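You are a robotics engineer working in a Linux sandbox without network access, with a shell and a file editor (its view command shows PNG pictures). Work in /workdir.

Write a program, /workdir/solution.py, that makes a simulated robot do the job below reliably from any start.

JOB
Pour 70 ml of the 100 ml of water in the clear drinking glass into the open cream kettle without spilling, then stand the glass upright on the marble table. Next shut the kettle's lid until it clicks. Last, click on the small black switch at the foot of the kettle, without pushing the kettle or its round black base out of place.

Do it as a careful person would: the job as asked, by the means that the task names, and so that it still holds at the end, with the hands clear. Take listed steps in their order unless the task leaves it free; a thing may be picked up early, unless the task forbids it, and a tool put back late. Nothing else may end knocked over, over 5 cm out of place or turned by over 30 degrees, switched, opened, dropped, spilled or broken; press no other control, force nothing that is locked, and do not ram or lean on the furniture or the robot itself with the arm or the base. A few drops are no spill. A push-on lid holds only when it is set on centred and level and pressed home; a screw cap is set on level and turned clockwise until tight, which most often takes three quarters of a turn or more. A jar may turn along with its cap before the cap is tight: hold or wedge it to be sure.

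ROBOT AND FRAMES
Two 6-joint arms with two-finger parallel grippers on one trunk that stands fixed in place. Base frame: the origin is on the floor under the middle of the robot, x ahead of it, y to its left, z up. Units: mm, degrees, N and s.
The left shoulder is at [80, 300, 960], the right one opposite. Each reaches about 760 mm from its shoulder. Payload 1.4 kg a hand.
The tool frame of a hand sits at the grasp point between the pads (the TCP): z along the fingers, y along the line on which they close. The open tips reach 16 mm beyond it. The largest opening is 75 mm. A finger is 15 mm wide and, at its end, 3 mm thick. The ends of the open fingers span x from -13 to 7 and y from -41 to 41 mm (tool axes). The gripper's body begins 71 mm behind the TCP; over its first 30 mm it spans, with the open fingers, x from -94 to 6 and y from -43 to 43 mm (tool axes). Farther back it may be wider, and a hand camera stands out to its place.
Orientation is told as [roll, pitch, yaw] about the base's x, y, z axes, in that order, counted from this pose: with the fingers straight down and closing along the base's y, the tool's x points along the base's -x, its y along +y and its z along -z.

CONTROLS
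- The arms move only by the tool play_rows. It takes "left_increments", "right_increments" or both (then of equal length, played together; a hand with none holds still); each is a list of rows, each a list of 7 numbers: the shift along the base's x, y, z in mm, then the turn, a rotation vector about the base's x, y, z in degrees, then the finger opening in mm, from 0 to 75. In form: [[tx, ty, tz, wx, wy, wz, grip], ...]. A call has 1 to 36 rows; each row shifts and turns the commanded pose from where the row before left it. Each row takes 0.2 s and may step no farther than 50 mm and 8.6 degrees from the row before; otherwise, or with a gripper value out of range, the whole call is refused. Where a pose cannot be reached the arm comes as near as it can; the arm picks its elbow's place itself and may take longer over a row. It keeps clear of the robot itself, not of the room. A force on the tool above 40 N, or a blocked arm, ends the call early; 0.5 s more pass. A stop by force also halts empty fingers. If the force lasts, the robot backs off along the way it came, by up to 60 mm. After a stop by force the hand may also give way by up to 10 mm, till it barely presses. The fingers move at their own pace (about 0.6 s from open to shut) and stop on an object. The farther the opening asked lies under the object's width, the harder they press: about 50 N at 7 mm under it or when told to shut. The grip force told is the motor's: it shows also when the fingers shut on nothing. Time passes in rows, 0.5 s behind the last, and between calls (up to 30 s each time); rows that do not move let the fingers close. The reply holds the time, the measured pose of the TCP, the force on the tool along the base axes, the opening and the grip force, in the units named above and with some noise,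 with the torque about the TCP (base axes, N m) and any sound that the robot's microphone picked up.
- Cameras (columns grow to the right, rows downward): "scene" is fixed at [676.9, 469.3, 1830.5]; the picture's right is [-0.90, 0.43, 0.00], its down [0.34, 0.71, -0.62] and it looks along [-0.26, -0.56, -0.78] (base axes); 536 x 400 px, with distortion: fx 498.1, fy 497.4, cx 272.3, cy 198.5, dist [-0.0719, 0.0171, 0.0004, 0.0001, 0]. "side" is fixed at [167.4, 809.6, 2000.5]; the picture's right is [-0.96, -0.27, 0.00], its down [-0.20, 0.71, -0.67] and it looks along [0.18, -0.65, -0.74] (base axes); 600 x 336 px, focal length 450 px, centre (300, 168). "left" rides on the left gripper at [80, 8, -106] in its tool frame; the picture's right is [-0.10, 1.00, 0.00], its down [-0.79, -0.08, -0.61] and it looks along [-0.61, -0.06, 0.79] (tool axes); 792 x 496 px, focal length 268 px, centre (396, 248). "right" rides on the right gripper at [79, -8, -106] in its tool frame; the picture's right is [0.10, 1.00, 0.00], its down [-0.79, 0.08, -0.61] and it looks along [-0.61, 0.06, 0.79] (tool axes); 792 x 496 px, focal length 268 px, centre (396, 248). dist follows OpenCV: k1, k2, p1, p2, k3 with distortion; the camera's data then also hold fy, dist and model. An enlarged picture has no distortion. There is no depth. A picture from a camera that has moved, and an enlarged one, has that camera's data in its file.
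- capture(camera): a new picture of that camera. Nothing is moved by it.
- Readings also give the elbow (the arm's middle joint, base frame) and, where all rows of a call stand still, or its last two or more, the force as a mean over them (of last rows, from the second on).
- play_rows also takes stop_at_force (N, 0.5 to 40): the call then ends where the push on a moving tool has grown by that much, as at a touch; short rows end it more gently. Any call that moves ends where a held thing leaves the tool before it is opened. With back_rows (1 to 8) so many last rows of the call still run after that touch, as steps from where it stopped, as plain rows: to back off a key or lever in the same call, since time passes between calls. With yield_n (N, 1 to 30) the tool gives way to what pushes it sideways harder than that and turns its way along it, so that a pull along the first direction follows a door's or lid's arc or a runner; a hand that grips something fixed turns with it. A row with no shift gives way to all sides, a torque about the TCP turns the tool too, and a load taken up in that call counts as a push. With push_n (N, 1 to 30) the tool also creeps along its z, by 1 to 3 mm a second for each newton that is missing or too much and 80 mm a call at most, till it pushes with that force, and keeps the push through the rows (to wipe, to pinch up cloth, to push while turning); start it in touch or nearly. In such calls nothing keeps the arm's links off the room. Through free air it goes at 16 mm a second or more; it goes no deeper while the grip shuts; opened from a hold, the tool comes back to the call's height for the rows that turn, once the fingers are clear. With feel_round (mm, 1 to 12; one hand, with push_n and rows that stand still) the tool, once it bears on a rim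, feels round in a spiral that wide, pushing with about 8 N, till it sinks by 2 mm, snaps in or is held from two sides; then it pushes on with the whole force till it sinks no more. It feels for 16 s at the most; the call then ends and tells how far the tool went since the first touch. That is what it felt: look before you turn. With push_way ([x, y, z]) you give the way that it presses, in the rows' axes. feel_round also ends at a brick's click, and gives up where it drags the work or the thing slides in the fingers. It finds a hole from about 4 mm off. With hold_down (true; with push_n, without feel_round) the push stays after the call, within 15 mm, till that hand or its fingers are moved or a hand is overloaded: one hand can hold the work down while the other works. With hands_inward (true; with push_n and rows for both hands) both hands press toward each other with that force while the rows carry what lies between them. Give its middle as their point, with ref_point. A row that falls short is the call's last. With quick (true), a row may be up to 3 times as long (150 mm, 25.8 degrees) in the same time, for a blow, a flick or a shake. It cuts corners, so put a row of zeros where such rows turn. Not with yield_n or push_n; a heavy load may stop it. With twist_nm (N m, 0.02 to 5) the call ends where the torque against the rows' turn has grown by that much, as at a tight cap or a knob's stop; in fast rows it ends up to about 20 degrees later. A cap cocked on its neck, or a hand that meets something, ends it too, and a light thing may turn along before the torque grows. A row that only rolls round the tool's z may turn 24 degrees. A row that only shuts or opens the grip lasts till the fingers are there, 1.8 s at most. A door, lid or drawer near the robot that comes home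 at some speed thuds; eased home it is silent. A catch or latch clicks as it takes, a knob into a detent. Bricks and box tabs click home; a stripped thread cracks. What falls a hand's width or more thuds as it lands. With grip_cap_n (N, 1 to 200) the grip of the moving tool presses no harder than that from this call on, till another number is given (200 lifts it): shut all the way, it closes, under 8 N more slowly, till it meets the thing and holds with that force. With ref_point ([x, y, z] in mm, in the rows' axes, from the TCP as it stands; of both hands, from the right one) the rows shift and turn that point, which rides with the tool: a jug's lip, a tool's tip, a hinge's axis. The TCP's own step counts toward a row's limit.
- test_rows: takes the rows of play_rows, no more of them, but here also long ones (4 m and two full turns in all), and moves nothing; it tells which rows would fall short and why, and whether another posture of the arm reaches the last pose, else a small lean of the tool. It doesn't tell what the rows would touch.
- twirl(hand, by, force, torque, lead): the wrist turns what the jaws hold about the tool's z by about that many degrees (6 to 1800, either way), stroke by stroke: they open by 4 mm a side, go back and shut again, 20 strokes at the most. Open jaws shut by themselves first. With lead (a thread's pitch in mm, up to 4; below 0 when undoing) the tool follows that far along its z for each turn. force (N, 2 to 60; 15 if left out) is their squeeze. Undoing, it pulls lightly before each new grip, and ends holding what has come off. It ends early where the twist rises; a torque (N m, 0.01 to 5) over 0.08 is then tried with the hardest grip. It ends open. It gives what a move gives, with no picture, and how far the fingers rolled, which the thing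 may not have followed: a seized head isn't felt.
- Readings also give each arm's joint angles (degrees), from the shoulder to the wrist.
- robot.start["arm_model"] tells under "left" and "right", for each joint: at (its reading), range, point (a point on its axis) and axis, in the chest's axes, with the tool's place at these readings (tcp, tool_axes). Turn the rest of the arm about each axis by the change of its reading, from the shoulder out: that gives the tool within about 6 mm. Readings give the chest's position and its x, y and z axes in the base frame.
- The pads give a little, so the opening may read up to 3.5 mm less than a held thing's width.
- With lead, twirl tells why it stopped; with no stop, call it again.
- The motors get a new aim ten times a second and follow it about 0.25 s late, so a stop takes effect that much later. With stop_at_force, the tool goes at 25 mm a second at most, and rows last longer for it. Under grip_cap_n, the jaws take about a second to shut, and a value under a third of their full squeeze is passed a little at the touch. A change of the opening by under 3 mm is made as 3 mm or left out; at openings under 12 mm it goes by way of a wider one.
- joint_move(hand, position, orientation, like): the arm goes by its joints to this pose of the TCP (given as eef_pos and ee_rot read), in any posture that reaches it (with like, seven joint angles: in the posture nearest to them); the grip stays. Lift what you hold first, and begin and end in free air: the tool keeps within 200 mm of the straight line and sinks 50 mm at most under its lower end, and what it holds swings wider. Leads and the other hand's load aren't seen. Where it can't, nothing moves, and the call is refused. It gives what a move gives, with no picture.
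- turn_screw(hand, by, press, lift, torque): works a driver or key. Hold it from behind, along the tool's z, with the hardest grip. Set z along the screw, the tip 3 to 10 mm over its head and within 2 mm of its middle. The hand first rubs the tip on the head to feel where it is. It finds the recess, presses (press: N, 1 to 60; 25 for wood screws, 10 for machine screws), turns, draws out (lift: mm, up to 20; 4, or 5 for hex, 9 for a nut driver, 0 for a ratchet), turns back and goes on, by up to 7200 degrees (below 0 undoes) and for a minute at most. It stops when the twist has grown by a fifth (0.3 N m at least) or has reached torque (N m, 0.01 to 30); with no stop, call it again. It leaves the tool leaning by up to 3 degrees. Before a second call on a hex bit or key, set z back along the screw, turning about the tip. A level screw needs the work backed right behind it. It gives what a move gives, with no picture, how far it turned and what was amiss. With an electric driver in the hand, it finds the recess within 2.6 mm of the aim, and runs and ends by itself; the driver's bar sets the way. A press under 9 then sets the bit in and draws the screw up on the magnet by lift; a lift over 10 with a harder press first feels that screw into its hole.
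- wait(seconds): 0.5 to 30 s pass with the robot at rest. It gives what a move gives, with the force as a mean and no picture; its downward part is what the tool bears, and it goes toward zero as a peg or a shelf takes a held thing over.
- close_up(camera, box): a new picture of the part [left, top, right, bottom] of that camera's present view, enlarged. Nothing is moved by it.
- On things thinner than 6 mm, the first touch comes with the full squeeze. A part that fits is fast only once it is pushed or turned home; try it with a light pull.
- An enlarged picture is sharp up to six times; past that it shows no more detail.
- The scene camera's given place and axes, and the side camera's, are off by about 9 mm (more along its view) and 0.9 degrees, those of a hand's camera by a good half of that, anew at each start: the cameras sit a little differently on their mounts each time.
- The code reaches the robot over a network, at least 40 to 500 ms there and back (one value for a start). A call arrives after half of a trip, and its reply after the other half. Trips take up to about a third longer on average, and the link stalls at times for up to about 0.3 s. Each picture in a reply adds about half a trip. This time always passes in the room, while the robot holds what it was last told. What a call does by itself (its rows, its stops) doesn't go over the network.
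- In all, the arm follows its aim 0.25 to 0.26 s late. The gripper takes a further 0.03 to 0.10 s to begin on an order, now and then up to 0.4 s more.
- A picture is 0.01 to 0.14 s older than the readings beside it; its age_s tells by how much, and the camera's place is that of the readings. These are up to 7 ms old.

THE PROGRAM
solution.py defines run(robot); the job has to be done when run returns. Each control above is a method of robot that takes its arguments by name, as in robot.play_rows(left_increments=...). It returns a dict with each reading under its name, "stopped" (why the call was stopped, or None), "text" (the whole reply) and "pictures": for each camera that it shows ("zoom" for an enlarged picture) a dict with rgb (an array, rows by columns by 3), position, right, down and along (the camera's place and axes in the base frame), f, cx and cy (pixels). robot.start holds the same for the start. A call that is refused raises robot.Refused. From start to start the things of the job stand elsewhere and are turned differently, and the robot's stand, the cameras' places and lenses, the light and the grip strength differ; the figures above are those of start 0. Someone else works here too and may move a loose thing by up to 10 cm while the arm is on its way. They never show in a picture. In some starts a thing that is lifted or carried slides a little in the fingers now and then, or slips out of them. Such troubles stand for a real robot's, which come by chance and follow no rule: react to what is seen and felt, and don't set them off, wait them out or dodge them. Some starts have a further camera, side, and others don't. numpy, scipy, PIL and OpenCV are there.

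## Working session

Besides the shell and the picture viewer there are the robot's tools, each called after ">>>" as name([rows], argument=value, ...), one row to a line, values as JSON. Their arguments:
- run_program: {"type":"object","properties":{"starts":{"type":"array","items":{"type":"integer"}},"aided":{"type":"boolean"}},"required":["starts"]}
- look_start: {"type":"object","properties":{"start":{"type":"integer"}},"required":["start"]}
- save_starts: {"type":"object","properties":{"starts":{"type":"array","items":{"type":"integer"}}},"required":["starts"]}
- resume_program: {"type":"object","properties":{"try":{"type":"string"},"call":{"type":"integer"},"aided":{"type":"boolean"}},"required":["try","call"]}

Start 0 reads:
clock: 0.0
left_eef_pos: [307.3, 300.8, 885.1]
left_ee_rot: [0.3, -0.4, -0.4]
left_wrist_force: [0.1, -1.0, -0.6]
left_torque: [0.01, -0.04, -0.02]
left_opening: 75.0
left_grasp_force: 0.1
left_joint angles: [0.1, 7.9, 0.0, 118.3, 53.4, 90.3, -0.3]
left_elbow: [116.1, 300.1, 1221.9]
right_eef_pos: [306.7, -300.5, 884.2]
right_ee_rot: [0.4, -0.3, 0.0]
right_wrist_force: [-0.5, -0.9, 0.7]
right_torque: [-0.03, 0.01, -0.04]
right_opening: 75.0
right_grasp_force: 0.0
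right_joint angles: [-0.3, 8.0, 0.0, 118.3, 53.4, 89.6, -0.3]
right_elbow: [116.9, -299.9, 1221.0]
chest position: [-0.0, 0.3, 960.0]
chest axes: [[1.0, 0.0, 0.0], [0.0, 1.0, 0.0], [0.0, 0.0, 1.0]]
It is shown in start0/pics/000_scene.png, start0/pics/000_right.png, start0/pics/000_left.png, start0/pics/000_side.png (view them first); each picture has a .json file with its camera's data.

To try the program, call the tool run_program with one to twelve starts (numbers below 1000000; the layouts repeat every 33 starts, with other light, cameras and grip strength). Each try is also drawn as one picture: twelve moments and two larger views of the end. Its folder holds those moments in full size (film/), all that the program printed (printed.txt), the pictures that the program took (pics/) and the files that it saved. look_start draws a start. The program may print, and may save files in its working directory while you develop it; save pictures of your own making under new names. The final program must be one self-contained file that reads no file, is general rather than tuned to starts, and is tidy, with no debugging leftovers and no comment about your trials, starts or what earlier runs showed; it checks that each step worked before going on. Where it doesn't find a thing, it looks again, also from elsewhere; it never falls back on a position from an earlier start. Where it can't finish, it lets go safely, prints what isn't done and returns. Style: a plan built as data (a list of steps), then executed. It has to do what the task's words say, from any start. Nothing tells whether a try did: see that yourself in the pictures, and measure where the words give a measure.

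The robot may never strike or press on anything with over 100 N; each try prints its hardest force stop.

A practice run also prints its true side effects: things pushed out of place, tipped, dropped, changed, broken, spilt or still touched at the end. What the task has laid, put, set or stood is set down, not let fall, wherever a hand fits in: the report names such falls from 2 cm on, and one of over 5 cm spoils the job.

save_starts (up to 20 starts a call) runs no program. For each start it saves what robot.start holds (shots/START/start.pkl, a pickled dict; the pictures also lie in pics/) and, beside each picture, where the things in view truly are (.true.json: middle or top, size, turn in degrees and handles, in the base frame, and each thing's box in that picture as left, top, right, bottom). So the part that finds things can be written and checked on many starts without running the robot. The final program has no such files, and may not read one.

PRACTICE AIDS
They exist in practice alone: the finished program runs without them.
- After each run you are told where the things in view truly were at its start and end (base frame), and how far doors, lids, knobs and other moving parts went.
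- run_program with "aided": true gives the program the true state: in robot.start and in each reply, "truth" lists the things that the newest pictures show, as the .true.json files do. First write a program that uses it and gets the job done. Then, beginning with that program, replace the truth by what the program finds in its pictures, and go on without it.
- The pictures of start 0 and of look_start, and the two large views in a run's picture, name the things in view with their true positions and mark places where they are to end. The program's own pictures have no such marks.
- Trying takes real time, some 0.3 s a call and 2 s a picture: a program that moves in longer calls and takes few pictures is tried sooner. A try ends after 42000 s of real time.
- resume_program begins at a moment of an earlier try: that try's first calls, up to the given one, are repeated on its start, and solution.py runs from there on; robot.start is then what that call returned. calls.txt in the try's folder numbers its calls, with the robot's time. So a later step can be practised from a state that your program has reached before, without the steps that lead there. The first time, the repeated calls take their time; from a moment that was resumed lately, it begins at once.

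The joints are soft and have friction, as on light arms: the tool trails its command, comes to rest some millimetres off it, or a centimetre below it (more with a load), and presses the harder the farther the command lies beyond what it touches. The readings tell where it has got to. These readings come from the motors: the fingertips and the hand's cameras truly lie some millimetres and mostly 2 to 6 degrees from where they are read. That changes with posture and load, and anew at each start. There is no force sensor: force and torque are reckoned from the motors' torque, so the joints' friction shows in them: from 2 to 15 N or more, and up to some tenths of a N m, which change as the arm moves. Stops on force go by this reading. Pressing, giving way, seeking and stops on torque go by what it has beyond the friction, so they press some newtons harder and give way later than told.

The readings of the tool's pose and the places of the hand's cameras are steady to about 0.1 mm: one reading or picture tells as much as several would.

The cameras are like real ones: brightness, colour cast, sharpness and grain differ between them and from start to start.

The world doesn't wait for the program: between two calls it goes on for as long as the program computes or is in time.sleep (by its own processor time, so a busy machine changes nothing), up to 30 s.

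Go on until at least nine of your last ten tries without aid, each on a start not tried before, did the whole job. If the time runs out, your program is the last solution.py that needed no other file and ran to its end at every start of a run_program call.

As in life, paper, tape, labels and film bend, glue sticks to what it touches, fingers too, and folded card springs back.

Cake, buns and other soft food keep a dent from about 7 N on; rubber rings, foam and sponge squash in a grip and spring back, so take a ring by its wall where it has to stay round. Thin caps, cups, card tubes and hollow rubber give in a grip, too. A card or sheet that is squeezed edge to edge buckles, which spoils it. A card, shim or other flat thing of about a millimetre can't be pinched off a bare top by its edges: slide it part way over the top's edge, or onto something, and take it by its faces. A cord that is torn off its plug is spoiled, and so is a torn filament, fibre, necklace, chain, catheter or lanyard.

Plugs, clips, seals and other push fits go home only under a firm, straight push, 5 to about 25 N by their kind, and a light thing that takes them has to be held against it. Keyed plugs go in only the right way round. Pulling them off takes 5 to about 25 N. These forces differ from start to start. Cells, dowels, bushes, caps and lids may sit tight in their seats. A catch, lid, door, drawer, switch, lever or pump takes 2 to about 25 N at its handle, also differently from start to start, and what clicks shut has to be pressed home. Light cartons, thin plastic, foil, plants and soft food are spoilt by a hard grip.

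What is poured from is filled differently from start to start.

```bash
cd /workdir; ls -laR . | head -50; cat start0/pics/*.json; nproc; free -g; python3 -c "import numpy, scipy, cv2, PIL; print(numpy.__version__, scipy.__version__, cv2.__version__, PIL.__version__)"; python3 --version
```

```text
.:
total 16
drwxr-xr-x  4 agent agent 4096 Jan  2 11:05 .
drwxr-xr-x 22 root  root  4096 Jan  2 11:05 ..
drwxr-xr-x  2 agent agent 4096 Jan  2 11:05 pics
drwxr-xr-x  3 agent agent 4096 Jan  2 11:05 start0

./pics:
total 8
drwxr-xr-x 2 agent agent 4096 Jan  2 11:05 .
drwxr-xr-x 4 agent agent 4096 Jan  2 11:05 ..

./start0:
total 12
drwxr-xr-x 3 agent agent 4096 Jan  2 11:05 .
drwxr-xr-x 4 agent agent 4096 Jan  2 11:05 ..
drwxr-xr-x 2 agent agent 4096 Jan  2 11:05 pics

./start0/pics:
total 2080
drwxr-xr-x 2 agent agent   4096 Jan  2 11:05 .
drwxr-xr-x 3 agent agent   4096 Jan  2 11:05 ..
-rw-r--r-- 1 agent agent    195 Jan  1  1970 000_left.json
-rw-r--r-- 1 agent agent 622546 Jan  1  1970 000_left.png
-rw-r--r-- 1 agent agent    196 Jan  1  1970 000_right.json
-rw-r--r-- 1 agent agent 685804 Jan  1  1970 000_right.png
-rw-r--r-- 1 agent agent    274 Jan  1  1970 000_scene.json
-rw-r--r-- 1 agent agent 373935 Jan  1  1970 000_scene.png
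-rw-r--r-- 1 agent agent    196 Jan  1  1970 000_side.json
-rw-r--r-- 1 agent agent 415600 Jan  1  1970 000_side.png
{"position": [226.9, 308.5, 990.5], "right": [0.1043, 0.9945, 0.0062], "down": [0.7808, -0.0857, 0.6188], "along": [0.616, -0.0597, -0.7855], "f": 268.1, "cx": 396.0, "cy": 248.0, "age_s": 0.044}{"position": [225.4, -308.7, 990.5], "right": [-0.0966, 0.9953, 0.0066], "down": [0.7832, 0.0719, 0.6175], "along": [0.6142, 0.0648, -0.7865], "f": 268.1, "cx": 396.0, "cy": 248.0, "age_s": 0.042}{"position": [676.9, 469.3, 1830.5], "right": [-0.9042, 0.4271, 0.0], "down": [0.3351, 0.7095, -0.6199], "along": [-0.2648, -0.5605, -0.7847], "f": 498.1, "cx": 272.3, "cy": 198.5, "fy": 497.4, "dist": [-0.0719, 0.0171, 0.0004, 0.0001, 0], "model": "radial", "age_s": 0.045}{"position": [167.4, 809.6, 2000.5], "right": [-0.9618, -0.2738, 0.0], "down": [-0.203, 0.7132, -0.6709], "along": [0.1837, -0.6452, -0.7416], "f": 449.8, "cx": 300.0, "cy": 168.0, "age_s": 0.021}2
               total        used        free      shared  buff/cache   available
Mem:               3           0           3           0           0           3
Swap:              0           0           0
2.3.5 1.16.1 4.12.0 12.3.0
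Python 3.13.15
```

View /workdir/start0/pics/000_scene.png

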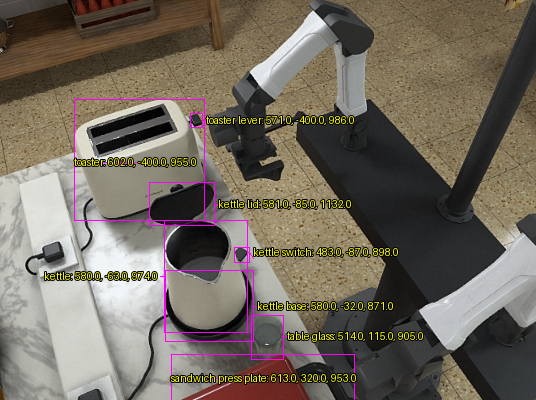

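View /workdir/start0/pics/000_right.png

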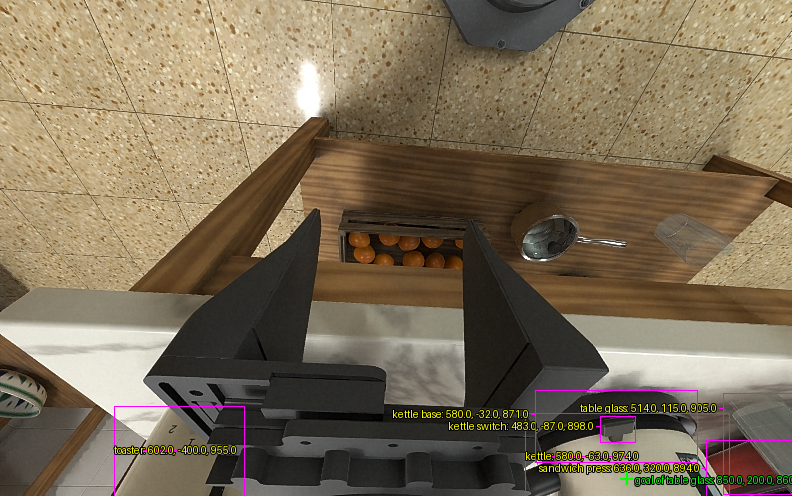

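View /workdir/start0/pics/000_left.png

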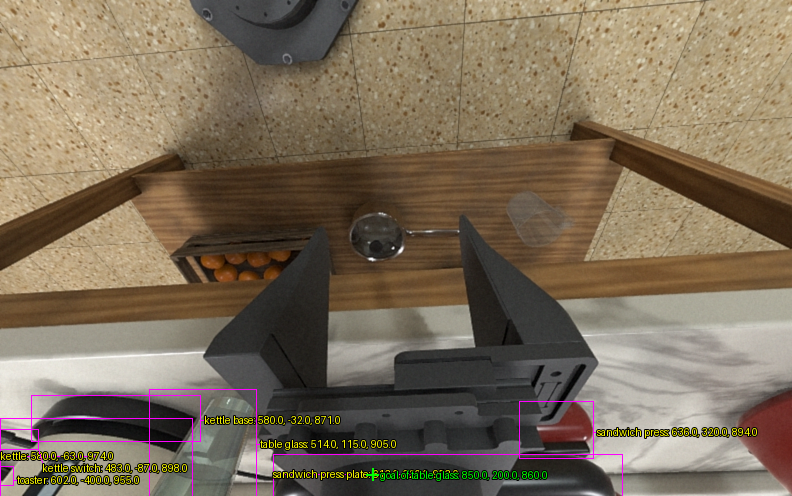

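View /workdir/start0/pics/000_side.png

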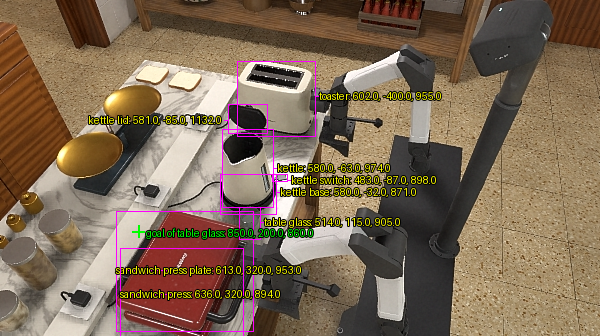

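>>> save_starts(starts=[0,1,2,3,4,5,6,7,8,9,10,11,12,13,14,15,16,17,18,19])

```text
shots/0: start.pkl, pics/000_scene.true.json, pics/000_right.true.json, pics/000_left.true.json, pics/000_side.true.json
shots/1: start.pkl, pics/000_scene.true.json, pics/000_right.true.json, pics/000_left.true.json, pics/000_side.true.json
shots/2: start.pkl, pics/000_scene.true.json, pics/000_right.true.json, pics/000_left.true.json, pics/000_side.true.json
shots/3: start.pkl, pics/000_scene.true.json, pics/000_right.true.json, pics/000_left.true.json, pics/000_side.true.json
shots/4: start.pkl, pics/000_scene.true.json, pics/000_right.true.json, pics/000_left.true.json, pics/000_side.true.json
shots/5: start.pkl, pics/000_scene.true.json, pics/000_right.true.json, pics/000_left.true.json, pics/000_side.true.json
shots/6: start.pkl, pics/000_scene.true.json, pics/000_right.true.json, pics/000_left.true.json, pics/000_side.true.json
shots/7: start.pkl, pics/000_scene.true.json, pics/000_right.true.json, pics/000_left.true.json, pics/000_side.true.json
shots/8: start.pkl, pics/000_scene.true.json, pics/000_right.true.json, pics/000_left.true.json, pics/000_side.true.json
shots/9: start.pkl, pics/000_scene.true.json, pics/000_right.true.json, pics/000_left.true.json, pics/000_side.true.json
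shots/10: start.pkl, pics/000_scene.true.json, pics/000_right.true.json, pics/000_left.true.json, pics/000_side.true.json
shots/11: start.pkl, pics/000_scene.true.json, pics/000_right.true.json, pics/000_left.true.json, pics/000_side.true.json
shots/12: start.pkl, pics/000_scene.true.json, pics/000_right.true.json, pics/000_left.true.json, pics/000_side.true.json
shots/13: start.pkl, pics/000_scene.true.json, pics/000_right.true.json, pics/000_left.true.json, pics/000_side.true.json
shots/14: start.pkl, pics/000_scene.true.json, pics/000_right.true.json, pics/000_left.true.json, pics/000_side.true.json
shots/15: start.pkl, pics/000_scene.true.json, pics/000_right.true.json, pics/000_left.true.json, pics/000_side.true.json
shots/16: start.pkl, pics/000_scene.true.json, pics/000_right.true.json, pics/000_left.true.json, pics/000_side.true.json
shots/17: start.pkl, pics/000_scene.true.json, pics/000_right.true.json, pics/000_left.true.json, pics/000_side.true.json
shots/18: start.pkl, pics/000_scene.true.json, pics/000_right.true.json, pics/000_left.true.json, pics/000_side.true.json
shots/19: start.pkl, pics/000_scene.true.json, pics/000_right.true.json, pics/000_left.true.json, pics/000_side.true.json
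```

```bash
cd /workdir; ls -R shots | head -40; cat shots/0/pics/*scene*.true.json
```

```text
shots:
0
1
10
11
12
13
14
15
16
17
18
19
2
3
4
5
6
7
8
9

shots/0:
pics
start.pkl

shots/0/pics:
000_left.json
000_left.png
000_left.true.json
000_right.json
000_right.png
000_right.true.json
000_scene.json
000_scene.png
000_scene.true.json
000_side.json
000_side.png
000_side.true.json

{"time_s": 0.0, "things": [{"name": "table glass", "centre": [514.0, 115.0, 905.0], "size": [60.0, 57.0, 90.0], "yaw": -112.0, "tilt": 0, "foot_top_z": [860.0, 950.0], "box": [251, 315, 283, 359]}, {"name": "kettle", "centre": [580.0, -63.0, 974.0], "size": [219.0, 156.0, 196.0], "yaw": -90.0, "tilt": 0, "foot_top_z": [876.0, 1072.0], "handles": [[580.0, -157.0, 989.0]], "box": [164, 220, 247, 332]}, {"name": "marble table", "top": [850.0, 200.0, 860.0], "size": [1540.0, 790.0], "yaw": 90.0}, {"name": "kettle lid", "centre": [581.0, -85.0, 1132.0], "handles": [[580.0, -106.0, 1152.0]], "moves": "turns", "axis": [1.0, 0.0, 0.0], "pivot": [580.0, -94.0, 1075.0], "now": 82.0, "shut_open": [0.0, 82.0], "box": [149, 182, 214, 225]}, {"name": "kettle switch", "centre": [483.0, -87.0, 898.0], "handles": [[479.0, -90.0, 902.0]], "moves": "turns", "axis": [0.5, -0.87, 0.0], "pivot": [517.0, -68.0, 898.0], "now": 0.0, "shut_open": [0.0, 14.0], "box": [234, 247, 249, 262]}, {"name": "kettle base", "centre": [580.0, -32.0, 871.0], "size": [179.0, 179.0, 23.0], "yaw": -90.0, "tilt": 0, "foot_top_z": [860.0, 883.0], "box": [165, 270, 253, 341]}, {"name": "toaster lever", "centre": [571.0, -400.0, 986.0], "handles": [[452.0, -400.0, 1023.0]], "moves": "slides", "axis": [0.0, 0.0, -1.0], "now": -0.0, "shut_open": [0.0, 76.0], "box": [190, 113, 202, 127]}, {"name": "sandwich press plate", "centre": [613.0, 320.0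, 953.0], "handles": [[453.0, 320.0, 945.0]], "moves": "turns", "axis": [0.0, 1.0, 0.0], "pivot": [754.0, 320.0, 931.0], "now": -0.0, "shut_open": [0.0, 100.0], "box": [171, 354, 354, 406]}, {"name": "toaster", "centre": [602.0, -400.0, 955.0], "size": [170.0, 270.0, 190.0], "yaw": -90.0, "tilt": 0, "foot_top_z": [860.0, 1050.0], "box": [74, 99, 204, 220]}, {"name": "sandwich press", "centre": [636.0, 320.0, 894.0], "size": [300.0, 263.0, 67.0], "yaw": -90.0, "tilt": 0, "foot_top_z": [860.0, 927.0]}]}
```

>>> save_starts(starts=[20,21,22,23,24,25,26,27,28,29,30,31,32,33,34,35,36,37,38,39])

```text
shots/20: start.pkl, pics/000_scene.true.json, pics/000_right.true.json, pics/000_left.true.json, pics/000_side.true.json
shots/21: start.pkl, pics/000_scene.true.json, pics/000_right.true.json, pics/000_left.true.json, pics/000_side.true.json
shots/22: start.pkl, pics/000_scene.true.json, pics/000_right.true.json, pics/000_left.true.json, pics/000_side.true.json
shots/23: start.pkl, pics/000_scene.true.json, pics/000_right.true.json, pics/000_left.true.json, pics/000_side.true.json
shots/24: start.pkl, pics/000_scene.true.json, pics/000_right.true.json, pics/000_left.true.json, pics/000_side.true.json
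shots/25: start.pkl, pics/000_scene.true.json, pics/000_right.true.json, pics/000_left.true.json, pics/000_side.true.json
shots/26: start.pkl, pics/000_scene.true.json, pics/000_right.true.json, pics/000_left.true.json, pics/000_side.true.json
shots/27: start.pkl, pics/000_scene.true.json, pics/000_right.true.json, pics/000_left.true.json, pics/000_side.true.json
shots/28: start.pkl, pics/000_scene.true.json, pics/000_right.true.json, pics/000_left.true.json, pics/000_side.true.json
shots/29: start.pkl, pics/000_scene.true.json, pics/000_right.true.json, pics/000_left.true.json, pics/000_side.true.json
shots/30: start.pkl, pics/000_scene.true.json, pics/000_right.true.json, pics/000_left.true.json, pics/000_side.true.json
shots/31: start.pkl, pics/000_scene.true.json, pics/000_right.true.json, pics/000_left.true.json, pics/000_side.true.json
shots/32: start.pkl, pics/000_scene.true.json, pics/000_right.true.json, pics/000_left.true.json, pics/000_side.true.json
shots/33: start.pkl, pics/000_scene.true.json, pics/000_right.true.json, pics/000_left.true.json, pics/000_side.true.json
shots/34: start.pkl, pics/000_scene.true.json, pics/000_right.true.json, pics/000_left.true.json, pics/000_side.true.json
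shots/35: start.pkl, pics/000_scene.true.json, pics/000_right.true.json, pics/000_left.true.json, pics/000_side.true.json
shots/36: start.pkl, pics/000_scene.true.json, pics/000_right.true.json, pics/000_left.true.json, pics/000_side.true.json
shots/37: start.pkl, pics/000_scene.true.json, pics/000_right.true.json, pics/000_left.true.json, pics/000_side.true.json
shots/38: start.pkl, pics/000_scene.true.json, pics/000_right.true.json, pics/000_left.true.json, pics/000_side.true.json
shots/39: start.pkl, pics/000_scene.true.json, pics/000_right.true.json, pics/000_left.true.json, pics/000_side.true.json
```

```bash
cd /workdir; cat > /tmp/summ.py <<'E'
import json,pickle,glob,os
for s in range(40):
    d={}
    fs=glob.glob(f'shots/{s}/pics/*.true.json')
    for f in fs:
        for t in json.load(open(f))['things']: d.setdefault(t['name'],t)
    st=pickle.load(open(f'shots/{s}/start.pkl','rb'))
    g=d['table glass'];k=d['kettle'];b=d['kettle base'];l=d['kettle lid'];sw=d.get('kettle switch',{});t=d['marble table']
    print(s,len(fs),'G',g['centre'],g['size'],'K',b['centre'],k['yaw'],k['size'],'lid',l['now'],'sw',sw.get('handles'),'T',t['top'],t['yaw'],'chest',st['chest position'])
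    print('     ',[(n,v['centre']) for n,v in d.items() if 'kettle' not in n and n not in('table glass','marble table','toaster lever','sandwich press plate')])
E
python3 /tmp/summ.py; python3 -c "
import pickle
s=pickle.load(open('/workdir/shots/0/start.pkl','rb'))
for k,v in s.items():
    if k!='pictures': print(k,v)
print({k:{a:(b if a!='rgb' else b.shape) for a,b in v.items()} for k,v in s['pictures'].items()})
"
```

```text
0 4 G [514.0, 115.0, 905.0] [60.0, 57.0, 90.0] K [580.0, -32.0, 871.0] -90.0 [219.0, 156.0, 196.0] lid 82.0 sw [[479.0, -90.0, 902.0]] T [850.0, 200.0, 860.0] 90.0 chest [-0.0, 0.3, 960.0]
      [('toaster', [602.0, -400.0, 955.0]), ('sandwich press', [636.0, 320.0, 894.0])]
1 4 G [559.0, 67.0, 905.0] [60.0, 57.0, 90.0] K [680.0, -82.0, 871.0] -90.0 [219.0, 156.0, 196.0] lid 82.0 sw [[579.0, -140.0, 902.0]] T [950.0, 150.0, 860.0] 90.0 chest [-0.0, 0.1, 960.0]
      [('toaster browning dial', [562.0, -480.0, 898.0]), ('sandwich press switch', [599.0, 160.0, 888.0]), ('sandwich press', [736.0, 270.0, 894.0]), ('toaster', [702.0, -450.0, 955.0])]
2 4 G [627.0, 120.0, 905.0] [60.0, 57.0, 90.0] K [630.0, -32.0, 871.0] -90.0 [219.0, 156.0, 196.0] lid 82.0 sw [[529.0, -90.0, 902.0]] T [900.0, 200.0, 860.0] 90.0 chest [0.1, 0.1, 960.0]
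      [('toaster browning dial', [512.0, -430.0, 898.0]), ('toaster', [652.0, -400.0, 955.0]), ('sandwich press', [686.0, 320.0, 894.0])]
3 4 G [575.0, 121.0, 905.0] [60.0, 57.0, 90.0] K [630.0, -32.0, 871.0] -90.0 [219.0, 156.0, 196.0] lid 82.0 sw [[529.0, -90.0, 902.0]] T [900.0, 200.0, 860.0] 90.0 chest [0.0, 0.1, 959.9]
      [('toaster browning dial', [512.0, -430.0, 898.0]), ('sandwich press switch', [549.0, 210.0, 888.0]), ('toaster', [652.0, -400.0, 955.0]), ('sandwich press', [686.0, 320.0, 894.0])]
4 4 G [528.0, 159.0, 905.0] [60.0, 57.0, 90.0] K [580.0, 18.0, 871.0] -90.0 [219.0, 156.0, 196.0] lid 82.0 sw [[479.0, -40.0, 902.0]] T [850.0, 250.0, 860.0] 90.0 chest [-0.0, 0.1, 959.8]
      [('toaster browning dial', [462.0, -380.0, 898.0]), ('sandwich press switch', [499.0, 260.0, 888.0]), ('toaster', [602.0, -350.0, 955.0]), ('sandwich press', [636.0, 370.0, 894.0])]
5 4 G [567.0, 57.0, 905.0] [60.0, 57.0, 90.0] K [680.0, -82.0, 871.0] -90.0 [219.0, 156.0, 196.0] lid 82.0 sw [[579.0, -140.0, 902.0]] T [950.0, 150.0, 860.0] 90.0 chest [-0.1, -0.2, 960.1]
      [('toaster cancel button', [565.0, -420.0, 898.0]), ('sandwich press switch', [599.0, 160.0, 888.0]), ('toaster browning dial', [562.0, -480.0, 898.0]), ('sandwich press', [736.0, 270.0, 894.0]), ('toaster', [702.0, -450.0, 955.0]), ('blender speed dial', [577.0, 700.0, 945.0])]
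6 4 G [623.0, 162.0, 905.0] [60.0, 57.0, 90.0] K [680.0, 18.0, 871.0] -90.0 [219.0, 156.0, 196.0] lid 82.0 sw [[579.0, -40.0, 902.0]] T [950.0, 250.0, 860.0] 90.0 chest [0.0, -0.0, 959.8]
      [('toaster browning dial', [562.0, -380.0, 898.0]), ('sandwich press switch', [599.0, 260.0, 888.0]), ('toaster', [702.0, -350.0, 955.0]), ('sandwich press', [736.0, 370.0, 894.0])]
7 4 G [464.0, 55.0, 905.0] [60.0, 57.0, 90.0] K [580.0, -82.0, 871.0] -90.0 [219.0, 156.0, 196.0] lid 82.0 sw [[479.0, -140.0, 902.0]] T [850.0, 150.0, 860.0] 90.0 chest [-0.1, -0.0, 960.0]
      [('toaster cancel button', [465.0, -420.0, 898.0]), ('toaster browning dial', [462.0, -480.0, 898.0]), ('toaster', [602.0, -450.0, 955.0]), ('sandwich press', [636.0, 270.0, 894.0]), ('toaster cord', [827.0, -349.0, 873.0])]
8 4 G [553.0, 161.0, 905.0] [60.0, 57.0, 90.0] K [680.0, -32.0, 871.0] -90.0 [219.0, 156.0, 196.0] lid 82.0 sw [[579.0, -90.0, 902.0]] T [950.0, 200.0, 860.0] 90.0 chest [-0.0, -0.0, 960.1]
      [('toaster browning dial', [562.0, -430.0, 898.0]), ('toaster', [702.0, -400.0, 955.0]), ('sandwich press', [736.0, 320.0, 894.0])]
9 4 G [572.0, 163.0, 905.0] [60.0, 57.0, 90.0] K [630.0, 18.0, 871.0] -90.0 [219.0, 156.0, 196.0] lid 82.0 sw [[529.0, -40.0, 902.0]] T [900.0, 250.0, 860.0] 90.0 chest [-0.1, 0.0, 960.1]
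      [('toaster', [652.0, -350.0, 955.0]), ('sandwich press', [686.0, 370.0, 894.0])]
10 4 G [549.0, 116.0, 905.0] [60.0, 57.0, 90.0] K [630.0, -32.0, 871.0] -90.0 [219.0, 156.0, 196.0] lid 82.0 sw [[529.0, -90.0, 902.0]] T [900.0, 200.0, 860.0] 90.0 chest [0.1, 0.2, 960.0]
      [('toaster', [652.0, -400.0, 955.0]), ('sandwich press', [686.0, 320.0, 894.0])]
11 4 G [545.0, 114.0, 905.0] [60.0, 57.0, 90.0] K [630.0, -32.0, 871.0] -90.0 [219.0, 156.0, 196.0] lid 82.0 sw [[529.0, -90.0, 902.0]] T [900.0, 200.0, 860.0] 90.0 chest [-0.2, 0.1, 959.9]
      [('toaster browning dial', [512.0, -430.0, 898.0]), ('toaster', [652.0, -400.0, 955.0]), ('sandwich press', [686.0, 320.0, 894.0])]
12 4 G [503.0, 159.0, 905.0] [60.0, 57.0, 90.0] K [630.0, 18.0, 871.0] -90.0 [219.0, 156.0, 196.0] lid 82.0 sw [[529.0, -40.0, 902.0]] T [900.0, 250.0, 860.0] 90.0 chest [-0.0, -0.0, 960.0]
      [('toaster', [652.0, -350.0, 955.0]), ('sandwich press', [686.0, 370.0, 894.0])]
13 4 G [554.0, 64.0, 905.0] [60.0, 57.0, 90.0] K [630.0, -82.0, 871.0] -90.0 [219.0, 156.0, 196.0] lid 82.0 sw [[529.0, -140.0, 902.0]] T [900.0, 150.0, 860.0] 90.0 chest [0.2, -0.1, 960.0]
      [('toaster browning dial', [512.0, -480.0, 898.0]), ('toaster', [652.0, -450.0, 955.0]), ('sandwich press', [686.0, 270.0, 894.0])]
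stopped None
text clock: 0.0
left_eef_pos: [307.3, 300.8, 885.1]
left_ee_rot: [0.3, -0.4, -0.4]
left_wrist_force: [0.1, -1.0, -0.6]
left_torque: [0.01, -0.04, -0.02]
left_opening: 75.0
left_grasp_force: 0.1
left_joint angles: [0.1, 7.9, 0.0, 118.3, 53.4, 90.3, -0.3]
left_elbow: [116.1, 300.1, 1221.9]
right_eef_pos: [306.7, -300.5, 884.2]
right_ee_rot: [0.4, -0.3, 0.0]
right_wrist_force: [-0.5, -0.9, 0.7]
right_torque: [-0.03, 0.01, -0.04]
right_opening: 75.0
right_grasp_force: 0.0
right_joint angles: [-0.3, 8.0, 0.0, 118.3, 53.4, 89.6, -0.3]
right_elbow: [116.9, -299.9, 1221.0]
chest position: [-0.0, 0.3, 960.0]
chest axes: [[1.0, 0.0, 0.0], [0.0, 1.0, 0.0], [0.0, 0.0, 1.0]]
clock 0.0
left_eef_pos [307.3, 300.8, 885.1]
left_ee_rot [0.3, -0.4, -0.4]
left_wrist_force [0.1, -1.0, -0.6]
left_torque [0.01, -0.04, -0.02]
left_opening 75.0
left_grasp_force 0.1
left_joint angles [0.1, 7.9, 0.0, 118.3, 53.4, 90.3, -0.3]
left_elbow [116.1, 300.1, 1221.9]
right_eef_pos [306.7, -300.5, 884.2]
right_ee_rot [0.4, -0.3, 0.0]
right_wrist_force [-0.5, -0.9, 0.7]
right_torque [-0.03, 0.01, -0.04]
right_opening 75.0
right_grasp_force 0.0
right_joint angles [-0.3, 8.0, 0.0, 118.3, 53.4, 89.6, -0.3]
right_elbow [116.9, -299.9, 1221.0]
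chest position [-0.0, 0.3, 960.0]
chest axes [[1.0, 0.0, 0.0], [0.0, 1.0, 0.0], [0.0, 0.0, 1.0]]
arm_model {'left': {'at': [0.11, 7.87, 0.0, 118.27, 53.42, 90.32, -0.28], 'range': [[-148.0, 173.0], [-88.0, 118.0], [0.0, 0.0], [2.0, 175.0], [-88.0, 88.0], [2.0, 178.0], [-118.0, 118.0]], 'point': [[60.0, 300.0, -40.9], [80.0, 299.9, 0.0], [80.0, 299.9, 0.0], [116.2, 299.9, 261.5], [349.4, 299.4, 165.5], [389.5, 299.3, 91.8], [350.2, 299.6, 56.2]], 'axis': [[0.0, 0.0, -1.0], [0.002, 1.0, 0.0], [0.0, 0.0, 0.0], [0.002, 1.0, 0.0], [0.002, 1.0, 0.0], [1.0, -0.002, 0.0077], [-0.0077, -0.0056, 1.0]], 'slides': [False, False, False, False, False, False, False], 'tcp': [307.2, 300.7, -75.1], 'tool_axes': [[-0.9999, 0.0069, -0.0076], [0.0069, 1.0, 0.0056], [0.0077, 0.0056, -1.0]]}, 'right': {'at': [-0.34, 7.95, 0.0, 118.35, 53.44, 89.56, -0.3], 'range': [[-148.0, 173.0], [-88.0, 118.0], [0.0, 0.0], [2.0, 175.0], [-88.0, 88.0], [2.0, 178.0], [-118.0, 118.0]], 'point': [[60.0, -300.0, -40.9], [80.0, -300.1, 0.0], [80.0, -300.1, 0.0], [116.5, -300.3, 261.5], [349.5, -301.7, 164.8], [389.3, -301.9, 90.9], [350.0, -301.4, 55.5]], 'axis': [[0.0, 0.0, 1.0], [0.0059, 1.0, 0.0], [0.0, 0.0, 0.0], [0.0059, 1.0, 0.0], [0.0059, 1.0, 0.0], [-1.0, 0.0059, -0.0045], [0.0045, 0.0076, -1.0]], 'slides': [False, False, False, False, False, False, False], 'tcp': [306.6, -300.4, -75.7], 'tool_axes': [[-1.0, 0.0006, -0.0045], [0.0006, 1.0, 0.0076], [0.0045, 0.0076, -1.0]]}}
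{'scene': {'position': array([ 676.9,  469.3, 1830.5]), 'right': array([-0.9042,  0.4271,  0.    ]), 'down': array([ 0.3351,  0.7095, -0.6199]), 'along': array([-0.2648, -0.5605, -0.7847]), 'f': 498.1, 'cx': 272.3, 'cy': 198.5, 'fy': 497.4, 'dist': array([-0.0719,  0.0171,  0.0004,  0.0001,  0.    ]), 'model': 'radial', 'age_s': 0.045, 'rgb': (400, 536, 3)}, 'right': {'position': array([ 225.4, -308.7,  990.5]), 'right': array([-0.0966,  0.9953,  0.0066]), 'down': array([0.7832, 0.0719, 0.6175]), 'along': array([ 0.6142,  0.0648, -0.7865]), 'f': 268.1, 'cx': 396.0, 'cy': 248.0, 'age_s': 0.042, 'rgb': (496, 792, 3)}, 'left': {'position': array([226.9, 308.5, 990.5]), 'right': array([0.1043, 0.9945, 0.0062]), 'down': array([ 0.7808, -0.0857,  0.6188]), 'along': array([ 0.616 , -0.0597, -0.7855]), 'f': 268.1, 'cx': 396.0, 'cy': 248.0, 'age_s': 0.044, 'rgb': (496, 792, 3)}, 'side': {'position': array([ 167.4,  809.6, 2000.5]), 'right': array([-0.9618, -0.2738,  0.    ]), 'down': array([-0.203 ,  0.7132, -0.6709]), 'along': array([ 0.1837, -0.6452, -0.7416]), 'f': 449.8, 'cx': 300.0, 'cy': 168.0, 'age_s': 0.021, 'rgb': (336, 600, 3)}}Traceback (most recent call last):
  File "/tmp/summ.py", line 8, in <module>
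    g=d['table glass'];k=d['kettle'];b=d['kettle base'];l=d['kettle lid'];sw=d.get('kettle switch',{});t=d['marble table']
                                                                                                         ~^^^^^^^^^^^^^^^^
KeyError: 'marble table'
```

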